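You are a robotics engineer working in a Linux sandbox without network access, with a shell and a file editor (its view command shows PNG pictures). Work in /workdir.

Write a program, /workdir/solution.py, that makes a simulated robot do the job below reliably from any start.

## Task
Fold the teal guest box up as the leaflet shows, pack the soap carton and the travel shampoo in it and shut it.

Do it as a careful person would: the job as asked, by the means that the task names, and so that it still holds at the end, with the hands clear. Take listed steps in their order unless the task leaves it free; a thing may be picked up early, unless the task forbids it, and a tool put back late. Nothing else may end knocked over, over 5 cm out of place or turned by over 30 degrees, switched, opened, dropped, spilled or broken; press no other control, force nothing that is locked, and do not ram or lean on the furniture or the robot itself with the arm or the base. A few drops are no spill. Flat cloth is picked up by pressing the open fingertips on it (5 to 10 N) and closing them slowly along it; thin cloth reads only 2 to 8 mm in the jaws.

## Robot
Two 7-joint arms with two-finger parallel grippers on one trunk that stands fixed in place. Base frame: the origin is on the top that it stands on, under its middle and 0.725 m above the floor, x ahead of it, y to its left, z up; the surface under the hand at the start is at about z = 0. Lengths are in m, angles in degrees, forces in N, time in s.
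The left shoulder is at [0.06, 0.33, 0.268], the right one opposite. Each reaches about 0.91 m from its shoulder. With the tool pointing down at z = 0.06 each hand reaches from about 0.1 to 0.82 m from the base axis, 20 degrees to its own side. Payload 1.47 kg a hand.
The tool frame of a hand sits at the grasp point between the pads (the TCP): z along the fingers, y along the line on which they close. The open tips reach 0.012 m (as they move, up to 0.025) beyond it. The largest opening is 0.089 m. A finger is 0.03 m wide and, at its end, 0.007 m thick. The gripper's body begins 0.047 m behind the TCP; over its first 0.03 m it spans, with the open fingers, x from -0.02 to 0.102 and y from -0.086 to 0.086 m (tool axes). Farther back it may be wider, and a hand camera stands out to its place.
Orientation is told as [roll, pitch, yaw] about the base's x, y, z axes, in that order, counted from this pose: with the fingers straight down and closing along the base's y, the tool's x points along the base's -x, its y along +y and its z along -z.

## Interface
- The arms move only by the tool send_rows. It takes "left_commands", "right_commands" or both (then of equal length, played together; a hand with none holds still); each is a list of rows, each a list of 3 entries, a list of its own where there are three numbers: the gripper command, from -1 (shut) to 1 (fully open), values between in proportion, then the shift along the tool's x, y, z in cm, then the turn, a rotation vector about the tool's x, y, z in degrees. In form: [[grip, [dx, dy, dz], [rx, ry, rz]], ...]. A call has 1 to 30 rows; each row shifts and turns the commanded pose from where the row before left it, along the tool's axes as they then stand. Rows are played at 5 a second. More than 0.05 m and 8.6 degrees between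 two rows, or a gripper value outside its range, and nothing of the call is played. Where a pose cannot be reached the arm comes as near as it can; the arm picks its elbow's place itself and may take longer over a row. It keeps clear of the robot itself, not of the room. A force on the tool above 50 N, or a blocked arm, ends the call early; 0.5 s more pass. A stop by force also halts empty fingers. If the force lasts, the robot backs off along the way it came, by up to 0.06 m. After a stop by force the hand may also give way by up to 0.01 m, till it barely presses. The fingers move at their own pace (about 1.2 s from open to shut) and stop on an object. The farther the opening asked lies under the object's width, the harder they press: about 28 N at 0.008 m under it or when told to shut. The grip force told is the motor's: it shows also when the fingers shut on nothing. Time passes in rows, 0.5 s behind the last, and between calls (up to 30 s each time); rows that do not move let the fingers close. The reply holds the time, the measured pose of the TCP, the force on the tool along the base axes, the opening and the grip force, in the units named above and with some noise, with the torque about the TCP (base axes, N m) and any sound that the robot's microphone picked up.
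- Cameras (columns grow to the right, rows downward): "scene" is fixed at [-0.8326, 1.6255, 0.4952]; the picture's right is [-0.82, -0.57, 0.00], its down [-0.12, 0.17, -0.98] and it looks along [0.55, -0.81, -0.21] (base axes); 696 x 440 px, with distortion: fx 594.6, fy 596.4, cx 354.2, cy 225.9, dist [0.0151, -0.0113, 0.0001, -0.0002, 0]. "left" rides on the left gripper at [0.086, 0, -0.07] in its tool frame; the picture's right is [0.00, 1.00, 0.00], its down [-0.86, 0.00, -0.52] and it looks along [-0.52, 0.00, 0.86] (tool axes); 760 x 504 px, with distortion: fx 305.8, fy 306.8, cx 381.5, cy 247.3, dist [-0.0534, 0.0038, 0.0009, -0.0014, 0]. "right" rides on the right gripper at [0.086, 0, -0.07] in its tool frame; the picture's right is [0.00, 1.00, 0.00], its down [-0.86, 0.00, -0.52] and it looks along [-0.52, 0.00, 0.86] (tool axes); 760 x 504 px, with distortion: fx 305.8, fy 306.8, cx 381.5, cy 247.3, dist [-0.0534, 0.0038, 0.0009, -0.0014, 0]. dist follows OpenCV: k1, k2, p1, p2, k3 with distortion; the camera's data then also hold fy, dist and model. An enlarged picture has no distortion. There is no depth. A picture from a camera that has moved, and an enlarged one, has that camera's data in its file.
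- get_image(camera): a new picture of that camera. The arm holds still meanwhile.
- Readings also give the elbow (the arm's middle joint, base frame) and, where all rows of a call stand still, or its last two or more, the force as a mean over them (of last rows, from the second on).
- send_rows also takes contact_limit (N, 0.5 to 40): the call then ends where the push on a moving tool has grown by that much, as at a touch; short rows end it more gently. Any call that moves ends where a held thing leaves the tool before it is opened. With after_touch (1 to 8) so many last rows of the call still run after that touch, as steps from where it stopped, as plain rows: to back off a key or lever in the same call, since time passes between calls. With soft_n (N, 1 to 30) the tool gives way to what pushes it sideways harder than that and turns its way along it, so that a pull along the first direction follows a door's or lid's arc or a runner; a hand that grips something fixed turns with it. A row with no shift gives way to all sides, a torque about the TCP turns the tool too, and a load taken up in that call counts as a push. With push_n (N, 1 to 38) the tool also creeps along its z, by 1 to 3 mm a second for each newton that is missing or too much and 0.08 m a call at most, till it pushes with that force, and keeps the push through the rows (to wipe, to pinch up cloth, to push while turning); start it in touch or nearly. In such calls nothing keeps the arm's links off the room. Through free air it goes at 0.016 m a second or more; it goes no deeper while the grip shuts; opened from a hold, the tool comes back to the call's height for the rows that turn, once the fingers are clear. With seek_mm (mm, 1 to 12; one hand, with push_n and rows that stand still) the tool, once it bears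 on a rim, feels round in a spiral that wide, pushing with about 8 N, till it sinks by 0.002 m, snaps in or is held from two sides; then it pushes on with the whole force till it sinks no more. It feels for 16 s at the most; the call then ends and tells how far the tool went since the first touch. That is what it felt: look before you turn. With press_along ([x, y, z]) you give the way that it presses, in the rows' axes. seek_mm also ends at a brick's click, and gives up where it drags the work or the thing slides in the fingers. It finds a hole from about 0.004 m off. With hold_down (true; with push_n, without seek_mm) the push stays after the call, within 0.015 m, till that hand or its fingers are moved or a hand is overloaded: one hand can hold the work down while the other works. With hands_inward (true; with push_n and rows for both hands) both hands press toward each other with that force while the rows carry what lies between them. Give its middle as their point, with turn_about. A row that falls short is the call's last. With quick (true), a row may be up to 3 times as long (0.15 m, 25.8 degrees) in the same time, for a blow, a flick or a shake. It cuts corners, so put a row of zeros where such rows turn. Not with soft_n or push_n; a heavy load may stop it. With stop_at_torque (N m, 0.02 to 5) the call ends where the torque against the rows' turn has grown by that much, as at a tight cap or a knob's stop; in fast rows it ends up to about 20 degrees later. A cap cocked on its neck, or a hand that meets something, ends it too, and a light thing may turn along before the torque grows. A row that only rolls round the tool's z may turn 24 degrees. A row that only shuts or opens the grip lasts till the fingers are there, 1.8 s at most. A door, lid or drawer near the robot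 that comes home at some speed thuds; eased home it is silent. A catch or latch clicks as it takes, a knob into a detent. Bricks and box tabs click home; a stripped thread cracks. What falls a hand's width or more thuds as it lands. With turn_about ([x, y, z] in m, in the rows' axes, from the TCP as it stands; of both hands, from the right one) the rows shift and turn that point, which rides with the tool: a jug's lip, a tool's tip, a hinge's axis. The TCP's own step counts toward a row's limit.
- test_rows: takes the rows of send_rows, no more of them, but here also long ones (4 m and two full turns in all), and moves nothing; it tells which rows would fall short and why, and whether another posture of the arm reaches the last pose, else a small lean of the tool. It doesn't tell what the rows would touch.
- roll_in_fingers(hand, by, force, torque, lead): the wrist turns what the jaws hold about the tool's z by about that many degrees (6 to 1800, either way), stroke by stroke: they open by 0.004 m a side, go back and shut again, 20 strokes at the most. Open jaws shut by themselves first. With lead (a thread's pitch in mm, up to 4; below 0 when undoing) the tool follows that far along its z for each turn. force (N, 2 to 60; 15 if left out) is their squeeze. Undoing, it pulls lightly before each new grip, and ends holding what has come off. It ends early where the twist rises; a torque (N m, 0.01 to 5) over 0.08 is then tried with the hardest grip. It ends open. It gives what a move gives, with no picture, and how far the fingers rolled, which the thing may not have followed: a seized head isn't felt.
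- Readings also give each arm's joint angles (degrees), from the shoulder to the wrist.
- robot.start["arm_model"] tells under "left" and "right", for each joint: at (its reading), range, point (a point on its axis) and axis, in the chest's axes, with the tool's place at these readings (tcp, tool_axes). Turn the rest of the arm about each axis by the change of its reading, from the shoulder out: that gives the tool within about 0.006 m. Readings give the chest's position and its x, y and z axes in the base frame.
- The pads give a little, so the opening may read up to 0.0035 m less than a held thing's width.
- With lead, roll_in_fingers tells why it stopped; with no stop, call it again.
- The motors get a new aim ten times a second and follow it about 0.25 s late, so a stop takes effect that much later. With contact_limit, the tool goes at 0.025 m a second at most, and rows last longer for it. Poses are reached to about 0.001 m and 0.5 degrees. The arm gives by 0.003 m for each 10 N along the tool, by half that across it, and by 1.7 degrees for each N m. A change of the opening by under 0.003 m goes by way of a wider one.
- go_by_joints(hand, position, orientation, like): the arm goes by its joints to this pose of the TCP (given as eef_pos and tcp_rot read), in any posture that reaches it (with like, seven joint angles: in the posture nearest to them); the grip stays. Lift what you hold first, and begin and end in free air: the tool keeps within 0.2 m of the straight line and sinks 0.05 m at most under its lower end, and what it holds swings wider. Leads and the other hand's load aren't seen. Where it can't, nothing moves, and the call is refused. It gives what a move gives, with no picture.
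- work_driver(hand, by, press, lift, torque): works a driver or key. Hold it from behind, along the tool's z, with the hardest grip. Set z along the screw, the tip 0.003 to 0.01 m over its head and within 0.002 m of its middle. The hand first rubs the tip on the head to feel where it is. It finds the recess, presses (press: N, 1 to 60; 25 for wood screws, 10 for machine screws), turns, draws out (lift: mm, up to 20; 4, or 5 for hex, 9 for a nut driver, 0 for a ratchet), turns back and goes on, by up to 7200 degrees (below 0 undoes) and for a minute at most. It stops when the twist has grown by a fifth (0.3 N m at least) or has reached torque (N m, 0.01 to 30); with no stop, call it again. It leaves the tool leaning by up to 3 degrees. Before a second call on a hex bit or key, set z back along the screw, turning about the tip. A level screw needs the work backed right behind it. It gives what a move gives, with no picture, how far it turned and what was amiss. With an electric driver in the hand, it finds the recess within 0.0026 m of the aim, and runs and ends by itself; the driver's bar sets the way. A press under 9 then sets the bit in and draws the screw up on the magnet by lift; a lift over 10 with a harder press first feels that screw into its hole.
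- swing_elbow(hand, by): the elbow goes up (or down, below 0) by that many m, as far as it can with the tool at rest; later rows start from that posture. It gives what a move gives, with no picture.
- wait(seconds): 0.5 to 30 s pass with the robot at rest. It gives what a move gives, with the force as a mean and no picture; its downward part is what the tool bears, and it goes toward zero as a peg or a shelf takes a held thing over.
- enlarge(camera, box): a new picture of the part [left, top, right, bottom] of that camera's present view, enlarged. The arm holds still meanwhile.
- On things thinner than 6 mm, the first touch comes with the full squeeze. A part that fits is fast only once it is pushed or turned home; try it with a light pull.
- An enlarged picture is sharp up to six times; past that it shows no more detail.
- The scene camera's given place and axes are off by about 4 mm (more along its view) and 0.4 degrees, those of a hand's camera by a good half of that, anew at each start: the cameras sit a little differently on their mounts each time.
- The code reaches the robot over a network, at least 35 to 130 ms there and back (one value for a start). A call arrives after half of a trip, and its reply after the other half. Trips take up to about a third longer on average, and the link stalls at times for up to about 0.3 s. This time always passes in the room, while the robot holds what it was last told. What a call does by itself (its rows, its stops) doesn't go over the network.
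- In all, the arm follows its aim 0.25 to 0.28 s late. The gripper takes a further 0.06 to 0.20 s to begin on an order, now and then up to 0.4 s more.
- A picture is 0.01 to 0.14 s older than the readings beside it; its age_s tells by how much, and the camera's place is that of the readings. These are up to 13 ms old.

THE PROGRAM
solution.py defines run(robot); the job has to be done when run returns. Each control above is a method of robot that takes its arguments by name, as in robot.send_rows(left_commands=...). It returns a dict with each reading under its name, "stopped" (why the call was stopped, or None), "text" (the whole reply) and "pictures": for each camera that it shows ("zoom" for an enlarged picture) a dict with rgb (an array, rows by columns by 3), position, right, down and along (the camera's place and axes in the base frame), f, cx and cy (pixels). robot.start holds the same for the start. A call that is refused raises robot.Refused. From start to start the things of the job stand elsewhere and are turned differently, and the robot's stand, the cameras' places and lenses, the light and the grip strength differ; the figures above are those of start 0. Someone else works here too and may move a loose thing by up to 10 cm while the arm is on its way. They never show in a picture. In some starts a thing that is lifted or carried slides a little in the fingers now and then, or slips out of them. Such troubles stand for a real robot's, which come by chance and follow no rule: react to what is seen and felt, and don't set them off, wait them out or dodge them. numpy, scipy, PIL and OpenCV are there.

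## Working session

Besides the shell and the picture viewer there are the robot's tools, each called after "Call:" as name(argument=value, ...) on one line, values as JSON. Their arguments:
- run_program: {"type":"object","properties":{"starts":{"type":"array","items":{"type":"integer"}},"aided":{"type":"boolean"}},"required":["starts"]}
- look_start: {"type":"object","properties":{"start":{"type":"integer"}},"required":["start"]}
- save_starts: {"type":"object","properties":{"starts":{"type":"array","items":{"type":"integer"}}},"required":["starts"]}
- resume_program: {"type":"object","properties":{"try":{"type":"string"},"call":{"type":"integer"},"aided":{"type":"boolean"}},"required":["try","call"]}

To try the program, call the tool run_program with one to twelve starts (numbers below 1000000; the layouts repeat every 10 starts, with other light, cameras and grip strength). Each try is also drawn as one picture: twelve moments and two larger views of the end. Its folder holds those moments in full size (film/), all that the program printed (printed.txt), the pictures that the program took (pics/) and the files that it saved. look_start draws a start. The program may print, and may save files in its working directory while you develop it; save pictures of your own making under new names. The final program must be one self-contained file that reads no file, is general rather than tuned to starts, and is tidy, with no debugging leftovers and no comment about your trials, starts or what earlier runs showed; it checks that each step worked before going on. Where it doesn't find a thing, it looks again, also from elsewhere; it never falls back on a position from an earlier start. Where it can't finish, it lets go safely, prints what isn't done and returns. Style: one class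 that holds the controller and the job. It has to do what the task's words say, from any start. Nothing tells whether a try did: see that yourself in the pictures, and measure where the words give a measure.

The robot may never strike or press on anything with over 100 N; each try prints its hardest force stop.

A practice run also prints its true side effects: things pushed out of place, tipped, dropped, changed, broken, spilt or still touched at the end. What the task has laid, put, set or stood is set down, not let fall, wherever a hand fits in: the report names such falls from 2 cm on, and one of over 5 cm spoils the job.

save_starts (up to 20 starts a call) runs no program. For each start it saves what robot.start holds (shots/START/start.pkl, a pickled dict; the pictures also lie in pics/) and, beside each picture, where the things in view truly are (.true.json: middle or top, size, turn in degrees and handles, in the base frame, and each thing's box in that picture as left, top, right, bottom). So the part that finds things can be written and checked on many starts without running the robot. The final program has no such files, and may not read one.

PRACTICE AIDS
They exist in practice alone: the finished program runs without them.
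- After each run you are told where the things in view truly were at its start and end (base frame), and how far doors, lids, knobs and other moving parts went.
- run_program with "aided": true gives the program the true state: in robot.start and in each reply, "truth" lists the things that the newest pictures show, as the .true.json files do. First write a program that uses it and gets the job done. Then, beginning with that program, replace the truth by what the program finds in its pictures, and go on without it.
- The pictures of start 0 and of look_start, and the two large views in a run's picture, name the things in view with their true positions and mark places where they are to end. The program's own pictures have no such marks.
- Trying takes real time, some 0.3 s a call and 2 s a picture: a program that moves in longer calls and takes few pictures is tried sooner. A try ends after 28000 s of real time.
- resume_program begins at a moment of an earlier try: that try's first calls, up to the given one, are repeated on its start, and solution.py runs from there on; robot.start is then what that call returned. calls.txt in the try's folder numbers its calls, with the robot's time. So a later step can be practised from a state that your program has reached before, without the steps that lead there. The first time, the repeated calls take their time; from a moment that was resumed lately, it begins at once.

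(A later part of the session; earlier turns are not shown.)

```bash
cd /workdir/dev; cat src/20_card.py src/25_see.py
```

```text
    # ------------------------------------------------------------------ the box's shape

    def at(self, u, v, z=0.0):
        return self.centre + self.axes @ np.array([u, v, z]) / 1000

    def set_frame(self, centre, yaw):
        self.centre, self.axes = np.array([centre[0], centre[1], 0.0]), turn(Z, yaw)

    def placements(self, folds):
        """For each panel, the turn and the shift that take it from the flat blank to its folded place."""
        placed = {None: (np.eye(3), np.zeros(3))}
        for name, panel in BLANK.items():
            frame, origin = placed[panel.parent]
            step = turn(np.cross(panel.out, Z), folds[name])
            placed[name] = frame @ step, origin + frame @ (panel.crease - step @ panel.crease)
        return placed

    def corners(self):
        """All corners of all panels, in metres from the box's middle along its own axes."""
        placed = self.placements(self.folds)
        return np.vstack([panel.outline @ placed[name][0].T + placed[name][1] for name, panel in BLANK.items()]) / 1000

    def swung(self, pose, name, degrees):
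        """A pose carried along by a panel as it folds on by `degrees`."""
        frame, origin = self.placements(self.folds)[BLANK[name].parent]
        pivot = self.at(*(frame @ BLANK[name].crease + origin))
        step = turn(self.axes @ frame @ np.cross(BLANK[name].out, Z), degrees)
        return Pose(pivot + step @ (pose.tip - pivot), step @ pose.axes, pose.gap)

    def on_panel(self, name, point, axes=np.eye(3), folds=None):
        """A pose given on the flat blank, where its panel takes it; `folds` overrides some angles."""
        frame, origin = self.placements({**self.folds, **(folds or {})})[name]
        return Pose(self.at(*(frame @ point + origin)), self.axes @ frame @ axes, 0.0)

    def lies_flat(self, name):
        return name is None or (self.folds[name] < 5 and self.lies_flat(BLANK[name].parent))

    def on_flat_card(self, points):
        """Whether each point lies well inside the big panels that are flat on the table."""
        u, v, _ = (1000 * (points - self.centre) @ self.axes).T
        nearest = -90 if self.lies_flat("front") else -35
        inside = (abs(u) < 65) & (v > nearest) & (v < 255)
        for side in (1, -1):
            if self.lies_flat(("inner", side)):
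                inside |= (side * u > 0) & (side * u < 185) & (abs(v) < 35)
        return inside

    def flat_spots(self):
        spots = np.array([self.at(u, v, CARD) for u in range(-180, 181, 20) for v in range(-85, 251, 15)])
        return spots[self.on_flat_card(spots)]

    # ------------------------------------------------------------------ reading pictures

    def view(self, hand):
        shot = self.robot.get_image(camera=hand)["pictures"][hand]
        lens = np.array([[shot["f"], 0, shot["cx"]], [0, shot["fy"], shot["cy"]], [0, 0, 1]])
        rgb = cv2.undistort(shot["rgb"], lens, np.array(shot["dist"])).astype(np.float32)
        some = rgb[::8, ::8].reshape(-1, 3)
        table = np.median(some[(some[:, 1] < 1.3 * some[:, 0]) & (some[:, 1] > 80)], axis=0)
        red, green, blue = cv2.split(cv2.GaussianBlur(rgb / table, (0, 0), 0.8))
        teal = (green - red) / (green + red + 0.05) * (blue < 1.45 * green + 0.02)
        yellow = (green - blue) / (green + blue + 0.1)
        shares = {"box": (teal - 0.08) / 0.14,
                  "soap": np.minimum(0.15 - abs(yellow - 0.195), 0.17 - 3 * teal) / 0.09,
                  "shampoo": np.minimum(-teal - 0.025, 0.02 - 2 * yellow) / 0.06}
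        view = View(hand, np.array(shot["position"]), np.array([shot[axis] for axis in ("right", "down", "along")]),
                    lens, None, None, None)
        dark = cv2.morphologyEx(np.uint8((green < 0.36) & (teal < 0.12)), cv2.MORPH_OPEN, np.ones((9, 9)))
        hidden = (cv2.dilate(dark, np.ones((5, 5))) | self.robot_in(view, dark.shape)) > 0
        colours = {name: np.where(hidden & (share < 0.5), 0, np.clip(2 * share - 1, -1, 1)).astype(np.float32)
                   for name, share in shares.items()}
        for name in ITEMS:
            colours[name][shares["box"] > 0.5] = -0.2
            colours["box"][shares[name] > 0.5] = 0
        colours["box"] = cv2.resize(colours["box"], None, fx=0.25, fy=0.25, interpolation=cv2.INTER_AREA)
        tint = cv2.GaussianBlur(green - red, (0, 0), 0.8)
        strongest = cv2.dilate(tint * (teal > 0.15), np.ones((9, 9)))
        slopes = np.dstack([cv2.Sobel(tint, -1, *order, scale=1 / 8) / np.maximum(strongest, 0.04) * (strongest > 0.02)
                            for order in ((1, 0), (0, 1))])
        return view._replace(hidden=hidden & (teal < 0.15), slopes=slopes, colours=colours)

    def robot_in(self, view, shape):
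        """A mask of where the robot's own pale parts stand in a view."""
        mask, other = np.zeros(shape, np.uint8), self.measured(OTHER[view.hand])
        mask[int(0.9 * shape[0]):] = 1
        parts = [(other.tip - other.axes[:, 2] * back, 0.05) for back in np.arange(0.11, 0.35, 0.03)]
        parts += [(other.tip + other.axes @ [x, 0, -0.11], 0.033) for x in (-0.04, 0.06, 0.09)]
        feet = [(self.shoulder(hand) * [1, 1, 0], 0.065) for hand in HANDS] + [(X * 0.005, 0.055)]
        parts += [(foot + Z * z, radius if z < 0.02 else 0.05) for foot, radius in feet for z in np.arange(0, 0.2, 0.03)]
        ring = np.array([(cosd(a), sind(a), 0) for a in range(0, 360, 30)])
        for middle, radius in parts:
            outline = middle + radius * (ring if middle[2] < 0.02 else ring @ tool(Y + 0.01 * Z, middle - view.place).T)
            pixels, depths = self.project(view, outline)
            if depths.min() > 0.01:
                cv2.fillPoly(mask, [pixels.astype(np.int32)], 1)
        return mask

    def mounted(self, view):
        """The camera's place and axes, with what is known of how it sits on its mount."""
        mount = self.mounts[view.hand]
        return view.place + mount[:3] @ view.axes, cv2.Rodrigues(mount[3:])[0].T @ view.axes

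    def project(self, view, points):
        """The pixels and the depths of points."""
        place, axes = self.mounted(view)
        seen = (points - place) @ (view.lens @ axes).T
        return seen[:, :2] / np.maximum(seen[:, 2:], 0.005), seen[:, 2]

    def rays(self, view, pixels):
        return np.c_[pixels, np.ones(len(pixels))] @ np.linalg.inv(view.lens).T @ self.mounted(view)[1]

    def agreement(self, views, name, parts):
        """How much of a thing's colour its parts cover, less what else they cover. Parts are (outline, coloured)."""
        total, breaks = 0.0, np.cumsum([len(outline) for outline, _ in parts])
        for view in views:
            colour = view.colours[name]
            scale = colour.shape[1] / view.hidden.shape[1]
            pixels = (self.project(view, np.vstack([outline for outline, _ in parts]))[0] + 0.5) * scale - 0.5
            left, top = np.clip(pixels.min(axis=0), 0, colour.shape[::-1]).astype(int)
            right, bottom = np.clip(pixels.max(axis=0) + 2, 0, colour.shape[::-1]).astype(int)
            if right <= left or bottom <= top:
                continue
            mask, corners = np.zeros((bottom - top, right - left), np.uint8), np.int32(16 * (pixels - [left, top]))
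            shapes = [(corners[end - len(outline):end], outline, coloured) for end, (outline, coloured) in zip(breaks, parts)]
            if name != "box":
                shapes.sort(key=lambda shape: -np.linalg.norm(shape[1].mean(axis=0) - view.place))
            for shape, _, coloured in shapes:
                cv2.fillPoly(mask, [shape if name == "box" else cv2.convexHull(shape)], coloured, shift=4)
            total += float(np.sum(mask * colour[top:bottom, left:right]))
        return total

    @staticmethod
    def climb(merit, starts, steps, keep=1):
        """The best place near the `keep` best of the starts, and its merit."""
        found = []
        for start in sorted(starts, key=merit)[-keep:]:
            options = {"initial_simplex": np.vstack([start, start + np.diag(steps)]), "maxfev": 70}
            found.append(minimize(lambda place: -merit(place), start, method="Nelder-Mead", options=options))
        best = min(found, key=lambda result: result.fun)
        return best.x, -best.fun

    # ------------------------------------------------------------------ finding the box

    def panel_frames(self, folds):
        """Each panel's turn and shift (mm) in the box's own axes."""
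        placed = self.placements(folds)
        return (np.array([placed[name][part] for name in NAMES]) for part in (0, 1))

    def traced(self, folds):
        """The points of all panels' outlines, in metres along the box's own axes."""
        frames, origins = self.panel_frames(folds)
        points = (np.einsum("nij,nj->ni", frames[EDGES.panel], EDGES.point) + origins[EDGES.panel]) / 1000
        return [points[EDGES.outline == number] for number in range(len(NAMES))]

    def cover(self, views, outlines, place):
        """The agreement of the box with the views when it stands at `place`: x, y and yaw."""
        frame, centre = turn(Z, place[2]), np.r_[place[:2], 0.0]
        return self.agreement(views, "box", [(outline @ frame.T + centre, 1) for outline in outlines])

    def place(self):
        return np.r_[self.centre[:2], heading(self.axes[:, 0])]

    def search_box(self, views, starts, keep):
        """Takes the best place near the starts, if it is clearly better than the expected one."""
        outlines = self.traced(self.folds)
        place, merit = self.climb(lambda place: self.cover(views, outlines, place), starts, [0.012, 0.012, 5], keep)
        if self.centre is None or merit > self.cover(views, outlines, self.place()) + 100:
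            self.set_frame(place, place[2])

    def search_folds(self, views):
        """Takes the state, on the way from the folds last seen to the expected ones, that the views show."""
        shares, before = np.linspace(-0.1, 1.2, 27), self.last_seen
        states = [{name: before[name] + share * (self.folds[name] - before[name]) for name in NAMES} for share in shares]
        merits = [self.cover(views, self.traced(folds), self.place()) for folds in states]
        self.folds = states[np.argmax(merits - 60 * np.sqrt(abs(shares - 1)))]

    def scan_folds(self, views):
        """Tries each fold over its whole range, both with the next panel turning along and with it keeping its slope."""
        for name in (name for name in NAMES if self.doubt(name) > 0.1):
            changes = np.r_[0, np.arange(-64 if kind(name) == "lid" else -8, 121, 8) - self.folds[name]]
            following = [other for other in NAMES if BLANK[other].parent == name and BLANK[other].out @ BLANK[name].out > 0]
            options = [(change, {**self.folds, name: self.folds[name] + change,
                                 **{other: self.folds[other] - change for other in kept}})
                       for kept in [[]] + [following] * bool(following) for change in changes]
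            self.folds = max(options, key=lambda option: self.cover(views, self.traced(option[1]), self.place())
                             - 5 * np.sqrt(abs(option[0])))[1]

    def first_hits(self, eye, rays, frames, origins):
        """The depth at which each ray meets the box, and the panel that it meets."""
        depths, panels = np.full(len(rays), np.inf), np.full(len(rays), -1)
        for number, (frame, origin) in enumerate(zip(frames, origins)):
            start, along = 1000 * (eye - origin) @ frame, 1000 * rays @ frame
            depth = (CARD / 2 - start[2]) / (along[:, 2] + 1e-9)
            hit = (depth > 0) & (depth < depths) & (panel_at(start + depth[:, None] * along) == number)
            depths[hit], panels[hit] = depth[hit], number
        return depths, panels

    def visible_edges(self, view, frames, origins):
        """Where teal should end in a view: points, their panels, the ways across, and which are on the outline.

        It ends at the outline of a face and, where a brown cut edge lies before more card, at that edge's far side.
        """
        eye, own = self.mounted(view)[0], frames[EDGES.panel]
        outs, faces = np.einsum("nij,nj->ni", own, EDGES.out), own[:, :, 2]
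        points = np.einsum("nij,nj->ni", own, EDGES.point) / 1000 + origins[EDGES.panel]
        points += outs * np.select([EDGES.cut, points[:, 2] < 0.003], [0.0, -0.0008], 0.0005)[:, None]
        sight = (eye - points) / np.linalg.norm(eye - points, axis=1)[:, None]
        facing, cut_shows = np.sum(faces * sight, axis=1), EDGES.cut & (np.sum(outs * sight, axis=1) > 0.4)
        faces = faces * np.sign(facing)[:, None] * CARD / 2000
        pixels, depths = self.project(view, points)
        across = (self.project(view, points + np.cross(faces, outs))[0] - pixels)[:, ::-1] * [1, -1]
        outward = np.where(cut_shows[:, None], -faces, 0.001 * outs)
        across *= np.sign(np.sum(across * (self.project(view, points + outward)[0] - pixels), axis=1))[:, None]
        across /= np.linalg.norm(across, axis=1)[:, None] + 1e-9
        near, far = (self.project(view, points + side * faces)[0] for side in (1, -1))
        before, inside = self.first_hits(eye, self.rays(view, near - 3 * across), frames, origins)
        behind = self.first_hits(eye, self.rays(view, far + 3 * across), frames, origins)[0]
        outermost = np.isinf(behind)
        on_card = cut_shows & ~outermost & (behind > depths + 0.004) & (before > depths - 0.004)
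        at_face = (inside == EDGES.panel) & (abs(facing) > 0.15) & (outermost | on_card)
        apart = pixels[at_face, None] - pixels[cut_shows]
        at_face[at_face] = ~np.any((abs(np.sum(apart * across[cut_shows], axis=2)) < 3 + 0.6 / depths[cut_shows])
                                   & (np.linalg.norm(apart, axis=2) < 4 + 1.3 / depths[cut_shows])
                                   & (depths[at_face, None] > depths[cut_shows] + 0.008), axis=1)
        return (np.r_[(points + faces)[at_face], (points - faces)[on_card]], np.r_[EDGES.panel[at_face], EDGES.panel[on_card]],
                np.r_[across[at_face], -across[on_card]], np.r_[outermost[at_face], outermost[on_card]])

    @staticmethod
    def end_of_teal(view, pixels, across, reach):
        """How far from each pixel, along `across` and within `reach`, the teal falls off; NaN if it does not."""
        steps = np.arange(-reach - 1, reach + 2)
        lines = np.float32(pixels[:, None] + steps[:, None] * across[:, None])
        slopes = cv2.remap(view.slopes, lines, None, cv2.INTER_LINEAR)
        covered = cv2.remap(np.uint8(view.hidden), np.float32(lines + 3 * across[:, None]), None, cv2.INTER_NEAREST)
        falls = -np.einsum("nsi,ni->ns", slopes, across)
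        aslant = abs(np.einsum("nsi,ni->ns", slopes, across[:, ::-1] * [1, -1]))
        before, peak, after = falls[:, :-2], falls[:, 1:-1], falls[:, 2:]
        merit = (peak - aslant[:, 1:-1]) * ((peak >= before) & (peak > after) & (covered[:, 1:-1] == 0))
        best = np.arange(len(pixels)), np.argmax(merit * (1 - 0.5 * abs(steps[1:-1]) / reach), axis=1)
        offsets = steps[1:-1][best[1]] + ((after - before) / (4 * peak - 2 * before - 2 * after + 1e-9))[best]
        return np.where(merit[best] > 0.08, offsets, np.nan)

    def match_edges(self, view, reach):
        """For points on the box's edges: how many pixels off the view has them, and how they move with the box's
        place, its folds and the camera's mount. Also their depths, and which of them lie on the box's outline."""
        frames, origins = self.panel_frames(self.folds)
        frames, origins = self.axes @ frames, self.centre + origins @ self.axes.T / 1000
        points, panels, across, outermost = self.visible_edges(view, frames, origins)
        pixels, depths = self.project(view, points)
        used = np.flatnonzero((depths > 0.03) & np.all((pixels > 4) & (pixels + 5 < view.hidden.shape[::-1]), axis=1))
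        used = used[~view.hidden[tuple(np.int32(pixels + 3 * across)[used].T[::-1])]]
        points, panels, across, outermost, pixels, depths = (
            values[used] for values in (points, panels, across, outermost, pixels, depths))
        offsets = self.end_of_teal(view, pixels, across, reach) if len(used) else np.zeros(0)
        eye, axes = self.mounted(view)
        lens_axes = view.lens @ axes
        pull = (across @ lens_axes[:2] - np.outer(np.sum(across * pixels, axis=1), lens_axes[2])) / depths[:, None]
        pivots = np.einsum("nij,nj->ni", frames, [panel.crease for panel in BLANK.values()]) / 1000 + origins
        hinges = np.einsum("nij,nj->ni", frames, np.cross([panel.out for panel in BLANK.values()], Z))
        by_fold = np.einsum("nki,ni->nk", np.cross(hinges, points[:, None] - pivots), pull) * HANGS_ON[panels]
        changes = np.c_[pull[:, :2], np.radians(np.cross(points - self.centre, pull)[:, 2]), np.radians(by_fold),
                        -pull @ axes.T, -np.cross(points - eye, pull) @ axes.T]
        return offsets, changes, depths, outermost

    def follow_box(self, views):
        """Fits the box near its expected state. Returns how many points of its outline are found, and of how many."""
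        expected, changed = self.folds, self.folds != self.last_seen
        for _ in range(1 + changed):
            self.search_box(views, [self.place()], 1)
            if changed:
                self.folds = expected
                self.search_folds(views)
        mounts, found = self.mounts, self.fit_box(views, [0.003, 0.003, 1.5] + [self.doubt(name) for name in NAMES], 0.2)
        self.mounts = mounts
        return found

    def find_box(self, views):
        """Looks for the box everywhere and in every state. The flat blank also shows how the cameras sit."""
        everywhere = [np.array([x, y, yaw]) for x in (0.1, 0.2, 0.3) for y in np.arange(-0.3, 0.31, 0.075)
                      for yaw in range(-180, 180, 20)]
        expected, options = (self.centre, self.axes, self.folds, self.mounts), []
        if self.centre is None:
            self.search_box(views, everywhere, 6)
            found, looked_for = self.fit_box(views, [0.02, 0.02, 10] + [0.001] * len(NAMES), 1.0)
            options.append((found / max(looked_for, 100), self.centre, self.axes, self.folds, self.mounts))
        else:
            for starts in ([self.place()], everywhere):
                for folds in (expected[2], self.last_seen):
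                    self.centre, self.axes, self.folds, self.mounts = *expected[:2], folds, expected[3]
                    self.search_box(views, starts, 4)
                    for _ in range(2):
                        self.scan_folds(views)
                        self.search_box(views, [self.place()], 1)
                    found, looked_for = self.fit_box(views, [0.005, 0.005, 3] + [2 * self.doubt(name) for name in NAMES], 0.2)
                    options.append((found / max(looked_for, 100), self.centre, self.axes, self.folds, expected[3]))
                if max(option[0] for option in options) > 0.8:
                    break
        share, *best = max(options, key=lambda option: option[0])
        self.log('   <find_box', [round(option[0], 2) for option in options])  #dbg
        self.centre, self.axes, self.folds, self.mounts = best if share > 0.6 else expected
        if share > 0.6:
            self.last_seen = dict(self.folds)
        return share > 0.6

    def doubt(self, name):
        """How far a fold may be from its expected angle."""
        if name == "floor" or kind(name) in ("outer", "rim", "inner") and name[1] in self.locked:
            return 0.01
        return 1.0 if self.lies_flat(name) else 1.5 if self.locked and name in ("front", "back") else 4.0

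    def fit_box(self, views, doubt, mount_doubt):
        """Moves the box's place and folds, within their `doubt`, onto the edges in the views.

        Returns how many points of its outline are found there, and how many are in view.
        """
        def state():
            return np.r_[self.place(), [self.folds[name] for name in NAMES], self.mounts["left"], self.mounts["right"]]

        expected, spread = state(), np.r_[doubt, mount_doubt * np.tile(MOUNT_DOUBT, 2)]
        for reach in (14, 14, 9, 6, 4, 4):
            off = expected - state()
            off[2] = wrap(off[2])
            matrix, vector, found = np.diag(spread ** -2.0), off * spread ** -2.0, []
            for view in views:
                offsets, changes, depths, outermost = self.match_edges(view, reach)
                mount = np.zeros((len(offsets), 12))
                mount[:, 6 * HANDS.index(view.hand):][:, :6] = changes[:, -6:]
                changes, noise = np.c_[changes[:, :-6], mount], 0.5 + 0.12 / depths
                weights = np.nan_to_num(0.25 / (noise ** 2 + (offsets * 3 / reach) ** 2))
                matrix += (changes.T * weights) @ changes
                vector += changes.T @ (weights * np.nan_to_num(offsets))
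                found += list((abs(offsets) < 2.5 * noise)[outermost])
            new = state() + spread * np.linalg.solve(matrix * np.outer(spread, spread), vector * spread)
            self.set_frame(new, new[2])
            self.folds = dict(zip(NAMES, new[3:-12].tolist()))
            self.mounts = dict(zip(HANDS, new[-12:].reshape(2, 6)))
        return sum(found), len(found)

    # ------------------------------------------------------------------ finding soap and shampoo

    def colour_spots(self, views, name):
        """The places on the table over which the views show patches of an item's colour, largest first."""
        spots = []
        for view in views:
            mask = cv2.morphologyEx(np.uint8(view.colours[name] > 0.3), cv2.MORPH_OPEN, np.ones((3, 3)))
            _, _, stats, middles = cv2.connectedComponentsWithStats(mask)
            for area, ray in zip(stats[1:, cv2.CC_STAT_AREA], self.rays(view, middles[1:])):
                spot = view.place + ray * (0.015 - view.place[2]) / min(ray[2], -1e-6)
                if area > 12 and -0.08 < spot[0] < 0.5 and abs(spot[1]) < 0.9:
                    spots.append((area, spot[:2]))
        return [spot for _, spot in sorted(spots, key=lambda spot: -spot[0])]

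    def fit_item(self, views, name, size, starts):
        """The best place for an item near the starts: how many pixels bear it out, and the item."""
        parts = item_parts(name, size)

        def cover(place, views=views):
            frame, centre = turn(Z, place[2]), np.r_[place[:2], size[2] / 2]
            return self.agreement(views, name, [(outline @ frame.T + centre, tint) for outline, tint in parts])

        place = self.climb(cover, starts, [0.008, 0.008, 8], 4)[0]
        place, merit = self.climb(cover, [place], [0.003, 0.003, 3])
        area = cover(place, [view._replace(colours={name: abs(view.colours[name])}) for view in views])
        self.log(f'   <item {name} {place.round(3)} {size[1]} merit {merit:.0f} area {area:.0f}')  #dbg
        return merit * (merit > 0.4 * area), Item(np.r_[place[:2], size[2] / 2], place[2], size)

    def find_item(self, views, name):
        """Notes where an item lies, flat or on its side. False if the views do not show enough of it."""
        known, spots = self.items.get(name), self.colour_spots(views, name)[:5]
        if not spots:
            return False
        length, width, height = known.size if known else ITEMS[name]
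        starts = [np.r_[spot - offset * length * np.array([cosd(yaw), sind(yaw)]), yaw] for spot in spots
                  for offset in ((0.42, -0.4) if name == "shampoo" else (0.1,)) for yaw in range(0, 360, 12)]
        guesses = [(1.0, (length, width, height), starts), (0.78, (length, height, width), starts)]
        if known:
            guesses.append((1.25, known.size, [np.r_[known.centre[:2], known.yaw]]))
        found = [(trust, *self.fit_item(views, name, size, starts)) for trust, size, starts in guesses]
        _, merit, item = max(found, key=lambda option: option[0] * option[1])
        if merit > ENOUGH_OF[name]:
            self.items[name] = item
        return merit > ENOUGH_OF[name]

    def slid_in_fingers(self, view, name, cap):
        """How far (m) a held item's middle lies from the fingertips along the hand's x; its cap is on the side `cap`."""
        hand, parts = self.measured(view.hand), item_parts(name, self.items[name].size)

        def cover(slide):
            frame = hand.axes @ turn(Y, slide[2]) @ np.diag([cap, 1, 1])
            centre = hand.tip + hand.axes @ [slide[0], 0, slide[1]]
            return self.agreement([view], name, [(outline @ frame.T + centre, tint) for outline, tint in parts])

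        starts = [np.array([along, 0.0, pitch]) for along in np.arange(-0.024, 0.025, 0.006) for pitch in (-15, 0, 15)]
        slide = self.climb(lambda slide: cover(slide) * (1 - abs(slide) @ [0, 5, 0.002]), starts, [0.003, 0.003, 4], 2)[0]
        self.log(f'   <slid {name} {slide.round(4)} {cover(slide):.0f}')  #dbg
        return slide[0]
```

```bash
cd /workdir/dev; cat src/30_look.py src/80_job.py src/90_dbg.py; cat e.py; cat fake.py
```

```text
    # ------------------------------------------------------------------ looking

    def look(self, view):
        """Brings the box's place and folds up to date. False if the view speaks against what is expected."""
        expected, in_view = (self.centre, self.axes, self.folds), self.match_edges(view, 4)[3].sum()
        found, looked_for = self.follow_box([view])
        self.dbg_look(found, looked_for, in_view)  #dbg
        if found < max(20, 0.55 * looked_for):
            self.centre, self.axes, self.folds = expected
            return in_view < 30
        self.last_seen = dict(self.folds)
        return True

    def confirm(self, hand):
        if not self.look(self.view(hand)):
            raise Failed("the box does not look as it should")

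    def check_box(self, hand):
        """Looks at the box just before touching it, and gives the step up if it has been moved."""
        before = [self.at(u, v) for u in (-150, 150) for v in (-100, 100)]
        self.confirm(hand)
        after = [self.at(u, v) for u in (-150, 150) for v in (-100, 100)]
        if np.linalg.norm(np.subtract(after, before), axis=1).max() > 0.015:
            raise Failed("the box is not where it was")

    def check_item(self, hand, name):
        before = self.items[name]
        if not self.find_item([self.view(hand)], name):
            raise Failed(f"the {name} is not to be seen where it was")
        now = self.items[name]
        turned = wrap(now.yaw - before.yaw) if name == "shampoo" else wrap(2 * (now.yaw - before.yaw)) / 2
        self.items[name] = now._replace(yaw=before.yaw + turned)
        if np.linalg.norm(now.centre - before.centre) > 0.025 or abs(turned) > 15 or now.size != before.size:
            raise Failed(f"the {name} is not where it was")

    def clear_height(self):
        """A height at which fingertips pass over all of the box."""
        return max(0.1, self.corners()[:, 2].max() + 0.035)

    def overview(self, hand):
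        pose = Pose(np.array([0.31, self.centre[1], 0.25]), tool(X), OPEN)
        self.make_room(hand, pose.tip)
        self.travel(hand, pose, 0.25)
        self.confirm(hand)

    def survey(self):
        """Looks from one place after another till all that is lost is found."""
        views, clear = [], self.clear_height()
        for x, y, z, outward in VIEWPOINTS:
            hands = sorted((hand for hand in HANDS if self.room[hand] > y + 0.1),
                           key=lambda hand: SIDE[hand] * self.aim[hand].tip[1])
            for hand in hands:
                pose = Pose(np.array([x, SIDE[hand] * y, max(z, clear)]), tool(turn(Z, SIDE[hand] * outward) @ X), OPEN)
                self.travel(hand, pose, max(self.aim[hand].tip[2], clear))
            views += [self.view(hand) for hand in hands]
            if hands and len(views) > 2:
                self.lost = {name for name in sorted(self.lost)
                             if not (self.find_box(views) if name == "box" else self.find_item(views, name))}
                self.dbg_state('survey')  #dbg
                if not self.lost:
                    return
        raise GiveUp(f"the {min(self.lost)} is nowhere to be seen")

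    # ------------------------------------------------------------------ the job

    def repeat(self, action, done, trouble, tries=3):
        """Does `action` till `done()` holds. After each mishap the hands let go and all is looked at anew."""
        for tries_left in range(tries, -1, -1):
            try:
                if self.unsure:
                    self.hands_off()
                    self.survey()
                    self.unsure = False
                if done():
                    return
                if tries_left:
                    action()
            except (Failed, self.robot.Refused) as mishap:
                print(f"Looking again: {mishap}.")
                self.log('   <%d> MISHAP' % self.robot.n, mishap)  #dbg
                self.lost.add("box")
                self.unsure = True
        raise GiveUp(trouble)

    def hands_off(self):
        """Sets down or lets go of whatever the hands hold, and lifts them clear."""
        if self.held:
            with suppress(Failed):
                self.check_held()
                self.put_aside()
        if self.held:
            self.touch_down(self.held.hand, floor=0.004, speed=0.025)
            with suppress(Failed):
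                self.release()
        for hand in HANDS:
            self.resync(hand)
            if 0.0008 < self.width(hand) < 0.01:
                self.set_gap(hand, 0.035)
        for hand in HANDS:
            self.rise(hand, self.clear_height())

    def find_things(self):
        self.repeat(self.survey, lambda: not self.lost, "the hands cannot look round")

    def do(self):
        steps = [("find the box, the soap and the shampoo", self.find_things),
                 ("clear the work place", self.clear_place),
                 ("crease the front wall", self.crease_front_wall),
                 ("crease the front ears", self.crease_front_ears),
                 ("crease the back ears and the side walls", self.crease_side_flaps),
                 ("set up and lock the walls", self.set_up_walls),
                 ("pack the soap and the shampoo", self.pack),
                 ("crease the lid's flaps", self.prepare_lid),
                 ("shut the lid", self.close_box)]
        try:
            while steps:
                steps[0][1]()
                self.log('   <%d> DONE' % self.robot.n, steps[0][0])  #dbg
                steps.pop(0)
            print("The box is folded, packed and shut.")
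        except GiveUp as trouble:
            print(f"Stopped: {trouble}. Not done: {'; '.join(what for what, _ in steps)}.")
        self.hands_off()
    # ---- dev only
    def dbg_init(self):
        import time, pickle
        np.set_printoptions(precision=4, suppress=True, linewidth=200)
        self.t0 = time.time(); self.shots = []; self.truth = {}; self.verbose = True
        self.scene = self.robot.start.get('pictures', {}).get('scene'); self.press = ''; self.fresh = set()
        job = self
        class Count:
            def __init__(s, r): s.r = r; s.start = r.start; s.Refused = r.Refused; s.n = 0
            def __getattr__(s, k):
                f = getattr(s.r, k)
                def g(**kw):
                    s.n += 1; r = f(**kw); job.note(r)
                    if k == 'get_image' and not FAKE: job.save_look(r, kw['camera'])
                    return r
                return g
        self.robot = Count(self.robot); self.note(self.robot.start)
    def note(self, r):
        if 'clock' not in r: return
        for t in r.get('truth', []): self.truth[t['name'].replace('teal guest box ', '')] = t
        for l in r.get('text', '').split('\n'):
            if l.startswith('hardest press') and l != self.press: self.press = l; print('!!!!', l)
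    def dbg_row(self, paths, options):
        import time, sys
        f = sys._getframe(1); names = []
        while f and len(names) < 3:
            if f.f_code.co_name not in ('play', 'move', '<lambda>', 'run'): names.append(f.f_code.co_name)
            f = f.f_back
            if f and f.f_code.co_name == 'run': break
        for h in paths:
            m = self.measured(h, self.aim[h].gap); e = 1000 * (m.tip - self.aim[h].tip)
            ea = np.degrees(np.linalg.norm(Rotation.from_matrix(m.axes.T @ self.aim[h].axes).as_rotvec()))
            loc = '' if self.centre is None else np.round(1000 * self.axes.T @ (m.tip - self.centre), 1)
            c = self.crowding(h, self.joints(h))
            o = OTHER[h]; fo = self.force(o); fo = f" O={fo.round().astype(int)}" if len(paths) == 1 and np.linalg.norm(fo) > 2.5 else ''
            self.log(f"[{self.robot.n} {self.reply['clock']:.0f}s] {'<'.join(names)} {h[0]} p={m.tip.round(3)} b={loc} e={e.round(1)}/{ea:.0f} F={self.reply[h+'_ft_force']} w={1000*self.width(h):.1f}" + fo
                  + (f" CROWD{c.argmax()}={c.max():.3f}" if c.max() > 0.004 and c.argmax() < 9 else '') + f" j={self.joints(h).round().astype(int)}" , (self.reply['stopped'] or '').replace('the force on the tool changed by as much as was asked', 'touch').split(';')[0].split('(the read')[0][11:90],
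                  *[l for l in self.reply['text'].split('\n') if any(w in l for w in ('sound', 'short', 'heard', 'click'))])
    def log(self, *a):
        t = ' '.join(str(x) for x in a)
        with open('log.txt', 'a') as f: f.write(t + '\n')
        if '<test' not in t and ('blocked' in t or 'short' in t or 'its limit' in t or 'click' in t): print(t[:50], t[-70:])
    def true_state(self):
        K = self.truth; t = K['teal guest box']
        names = {'front wall': 'front', 'back wall': 'back', 'lid': 'lid', 'tuck flap': 'tuck'}
        for w, s in (('left', -1), ('right', 1)):
            for a, b in (('front ear',) * 2, ('back ear',) * 2, ('outer wall', 'outer'), ('wall top', 'rim'), ('inner wall', 'inner'), ('lid wing', 'wing')): names[w + ' ' + a] = (b, s)
        return t, {k: K[n]['now'] for n, k in names.items() if n in self.fresh}
    def dbg_state(self, tag):
        nm = lambda k: k[:2].upper() if isinstance(k, str) else ''.join(w[0] for w in k[0].split()) + '+-'[k[1] < 0]
        if self.centre is None: return self.log(f'   ({self.robot.n}) {tag} no box')
        if 'teal guest box' not in self.truth:
            return self.log(f'   ({self.robot.n}) {tag} at {self.place().round(3)}', ' '.join(f'{nm(k)}={v:.0f}' for k, v in self.folds.items() if abs(v) > 3), self.lost or '')
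        t, F = self.true_state(); e = 1000 * self.axes.T @ (self.centre - t['centre'])
        its = [f"{k}:{(1000 * (v.centre - self.truth[n]['centre']))[:2].round().astype(int)}" for k, n in (('soap', 'soap carton'), ('shampoo', 'travel shampoo')) for v in [self.items.get(k)] if v and n in self.fresh and tag == 'survey']
        self.log(f"   ({self.robot.n}) {tag} err {e[0]:.1f} {e[1]:.1f} {wrap(self.place()[2] - t['yaw']):.1f}", ' '.join(f'{nm(k)}{self.folds[k] - v:+.0f}' for k, v in F.items() if abs(self.folds[k] - v) > 4.5), *its, self.lost or '')
    def dbg_look(self, found, n, in_view):
        self.dbg_state(f"{'ok' if found >= max(20, .55 * n) else 'REJ'} {found}/{n}({in_view})")
    def peek(self, tag, cam):
        if PEEK and tag in PEEK: self.robot.get_image(camera=cam)
    def save_look(self, r, cam):
        import pickle, os, sys
        f = sys._getframe(2); tag = f.f_locals['tag'] if f.f_code.co_name == 'peek' else ''
        while not tag or tag.endswith('<'):
            f = f.f_back; n = f.f_code.co_name
            if n in ('confirm', '<listcomp>'): continue
            tag += n + '<' * (n in ('check_box', 'check_item', 'overview'))
        c = dict(r['pictures'][cam]); rgb = c.pop('rgb'); self.fresh = {t['name'].replace('teal guest box ', '') for t in r.get('truth', [])}
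        os.makedirs('looks', exist_ok=True)
        cv2.imwrite(f'looks/{self.robot.n:03d}.png', rgb[..., ::-1], [cv2.IMWRITE_PNG_COMPRESSION, 1])
        pickle.dump(dict(tag=tag, hand=cam, cam=c, truth=r.get('truth'), known=dict(self.truth), centre=self.centre, axes=self.axes, folds=dict(self.folds), last_seen=dict(self.last_seen), mounts=dict(self.mounts),
                         locked=list(self.locked), items={k: tuple(v) for k, v in self.items.items()}, poses={h: tuple(self.measured(h)) for h in HANDS}, joints={h: self.joints(h) for h in HANDS}), open(f'looks/{self.robot.n:03d}.pkl', 'wb'))
        self.angles(r, tag)
    def angles(self, r, tag=''):
        o = []
        for t in sorted(r.get('truth', []), key=lambda t: t['name']):
            n = t['name'].split()
            if 'now' in t and abs(t['now']) > 1.5: o.append(''.join(w[0] for w in n[3:]).upper() + ('g' if n[-1] == 'wing' else '') + f"={t['now']:.0f}")
            if t['name'] == 'teal guest box': o.insert(0, f"box={t['centre']} yaw={t['yaw']} tilt={t['tilt']}")
        self.log(f'   <{self.robot.n}> {tag}:', ' '.join(o))
import os, re, sys, traceback
PEEK = {'clamped', 'bent', 'outer up', 'pulled', 'ajar', 'entered', 'pressed'}
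def run(robot):
    j = Job(robot)
    try: j.do()
    except Exception as e:
        j.log(traceback.format_exc()); print('CRASH', j.robot.n, repr(e))
"""Kinematic stand-in: runs solution.py on predictions only; reports crowding, hand clearance."""
import pickle,sys,types,os,json,glob,time,numpy as np
from scipy.spatial.transform import Rotation as Rot
def truth(start):
    seen={}
    for f in glob.glob(f'/workdir/shots/{start}/pics/*.true.json'):
        d=json.load(open(f))
        for t in d.get('things',d): seen[t['name']]=t
    seen.setdefault('travel shampoo',dict(centre=[0.084,-0.207,0.011],yaw=169.))
    return seen
# hand outline boxes in tool frame from the shut tip: (x0,x1,y,z0,z1)
def hand_points(pose,m):
    g=pose.gap/2; t=m.tcp_of(pose); P=[]
    for x0,x1,y,z0,z1 in ((-15,15,1000*g+12,-17,20),(-15,15,52+760*g,-52,-37),(-21,21,50,-90,-52),(-37,37,45,-150,-90),(75,110,25,-102,-62),(-58,-35,22,-122,-75),(-43,43,43,-290,-150)):
        for x in np.linspace(x0,x1,4):
            for yy in np.linspace(-y,y,6):
                for z in np.linspace(z0,z1,3 if z1-z0<70 else 7):
                    k=min(1,y/np.hypot(x,yy)) if z1<=-90 and x0==-x1 else 1; P.append((x*k,yy*k,z))
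    return t+np.array(P)/1000@pose.axes.T
class Fake:
    Refused=type('Refused',(Exception,),{})
    def __init__(s,start,m):
        s.start=pickle.load(open(f'/workdir/shots/{start}/start.pkl','rb')); s.m=m; s.t=0; s.k=None; s.notes={}
        s.k=m.Job(s); s.q={h:s.k.joints(h) for h in m.HANDS}; s.p={h:s.k.measured(h) for h in m.HANDS}; s.w={h:s.p[h].gap for h in m.HANDS}
    def where(s):
        f=sys._getframe(); n=[]
        while f:
            if f.f_code.co_filename=='solution.py' and f.f_code.co_name not in('play','move','g','run','once','repeat','<lambda>','crease_till_it_stays','by_joints'): n.append(f.f_code.co_name)
            f=f.f_back
        return '<'.join(n[:3])
    def note(s,k,v):
        k=(s.where(),k); s.notes[k]=max(s.notes.get(k,-9),v)
    def check(s,h):
        c=s.k.crowding(h,s.q[h])
        if c.max()>0.008: s.note(f'{h[0]} crowd{c.argmax()}',c.max())
        e=np.linalg.norm(s.k.chain(h,s.q[h])[0]-s.m.tcp_of(s.p[h]))
        if e>0.004: s.note(f'{h[0]} miss',e)
        if np.linalg.norm(s.p['left'].tip-s.p['right'].tip)<0.3:
            from scipy.spatial import cKDTree
            d=cKDTree(hand_points(s.p['left'],s.m)).query(hand_points(s.p['right'],s.m))[0].min()
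            if d<0.016: s.note('hands -dist',-d)
    def reply(s,stopped=None):
        r=dict(s.start); r['stopped']=stopped; r['text']='heard: click' if 'press_rim' in s.where() else ''; r['clock']=s.t
        for h in s.m.HANDS:
            r[h+'_eef_pos']=s.m.tcp_of(s.p[h]); r[h+'_tcp_rot']=Rot.from_matrix(s.p[h].axes@s.m.tool(-s.m.X).T).as_euler('xyz',degrees=True)
            w=s.p[h].gap; r[h+'_gripper_width']=0.002 if w<0.001 else w+0.008 if w in(0.042,0.032) or abs(w-0.042)<1e-6 or abs(w-0.032)<1e-6 else w
            r[h+'_joint angles']=s.q[h]; r[h+'_ft_force']=np.zeros(3)
        if s.where().startswith('hold_down'):
            for h in s.m.HANDS: r[h+'_ft_force']=np.array([0,0,16.])
        if 'press_against' in s.where():
            f=sys._getframe()
            while f.f_code.co_name!='press_against': f=f.f_back
            if f.f_locals['gone']>0.006: r[f.f_locals['hand']+'_ft_force']=-7*f.f_locals['direction']
        return r
    def send_rows(s,**kw):
        n=max(len(kw.get(h+'_commands',[])) for h in s.m.HANDS); assert 1<=n<=30
        for i in range(n):
            for h in s.m.HANDS:
                if h+'_commands' in kw:
                    g,d,r=kw[h+'_commands'][i]; assert np.linalg.norm(d)<=5 and np.linalg.norm(r)<=8.6,(d,r,s.where())
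                    p=s.p[h]; tcp=s.m.tcp_of(p)+p.axes@np.array(d)/100; ax=p.axes@Rot.from_rotvec(r,degrees=True).as_matrix(); gap=(g+1)/2*s.m.OPEN
                    s.p[h]=s.m.Pose(tcp+ax[:,2]*s.m.finger_length(gap),ax,gap); s.q[h]=s.k.solve(h,s.q[h],s.p[h],3); s.check(h)
        s.t+=0.2*n+0.65; return s.reply()
    def swing_elbow(s,hand,by):
        s.q[hand]=s.k.best_posture(hand,[s.p[hand],s.m.lifted(s.p[hand],0.1)])[1]; s.t+=2; return s.reply()
    def test_rows(s,**kw): return {'text':'ok'}
    def go_by_joints(s,hand,position,orientation,like):
        ax=Rot.from_euler('xyz',orientation,degrees=True).as_matrix()@s.m.tool(-s.m.X); gap=s.p[hand].gap; z0=s.p[hand].tip[2]
        goal=s.m.Pose(np.array(position)+ax[:,2]*s.m.finger_length(gap),ax,gap); q1=s.k.solve(hand,np.array(like),goal,6); q0=s.q[hand]
        for a in np.linspace(0,1,8)[1:]:
            s.q[hand]=q0+a*(q1-q0); t,f,_,_=s.k.chain(hand,s.q[hand]); s.p[hand]=s.m.Pose(t+f[:,2]*s.m.finger_length(gap),f,gap); s.check(hand)
            dip=min(z0,goal.tip[2])-s.p[hand].tip[2]
            if dip>0.012: s.note(hand[0]+' dip',dip)
        s.p[hand]=goal; s.t+=1+np.abs(q1-q0).max()/50; return s.reply()
def go(start):
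    m=types.ModuleType('sol'); exec(compile(open('/workdir/solution.py').read(),'solution.py','exec'),m.__dict__); m.FAKE=True
    m.Job.peek=lambda *a:None; m.Job.look=lambda *a:None; m.CREASES['inner']=(97,30,80)
    os.makedirs(f'/tmp/fake{start}',exist_ok=True); os.chdir(f'/tmp/fake{start}'); open('log.txt','w')
    r=Fake(start,m); j=m.Job(r); m.variants(j,start); T=truth(start); j.set_frame(T['teal guest box']['centre'],T['teal guest box']['yaw'])
    j.items={k:(np.array(T[n]['centre']),T[n]['yaw']) for k,n in(('soap','soap carton'),('shampoo','travel shampoo'))}
    if hasattr(j,'survey_poses'): j.survey=lambda:None
    out=[]
    steps=j.steps()
    if os.environ.get('LID'):
        j.survey(); j.set_frame((0.29,j.work_y),90); j.folds.update({k:90. for k in j.folds if k!='floor'}); j.folds.update({'front':84.,'back':84.,'lid':-39.,'tuck':0.,('wing',1):0.,('wing',-1):0.}); steps=steps[-2:]
    for what,f in steps:
        t0=time.process_time()
        try: f()
        except m.GiveUp as e: print('GIVEUP',what,e); break
        out.append(f'{r.t:.0f}')
    print(f'== {start} t=',' '.join(out),'calls',j.robot.n)
    print('  ',' '.join(l.strip() for l in open('log.txt') if '<carry' in l[:12] or '<pick' in l[:12]), 'drags',sum('touch_down<drag' in l for l in open('log.txt')))
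    for (w,k),v in r.notes.items():
        if abs(v)>float(os.environ.get('TH',0.012)) or 'hands' in k: print('    ',w,k,f'{v:.3f}')
if __name__=='__main__':
    for a in sys.argv[1:]: go(int(a))
```

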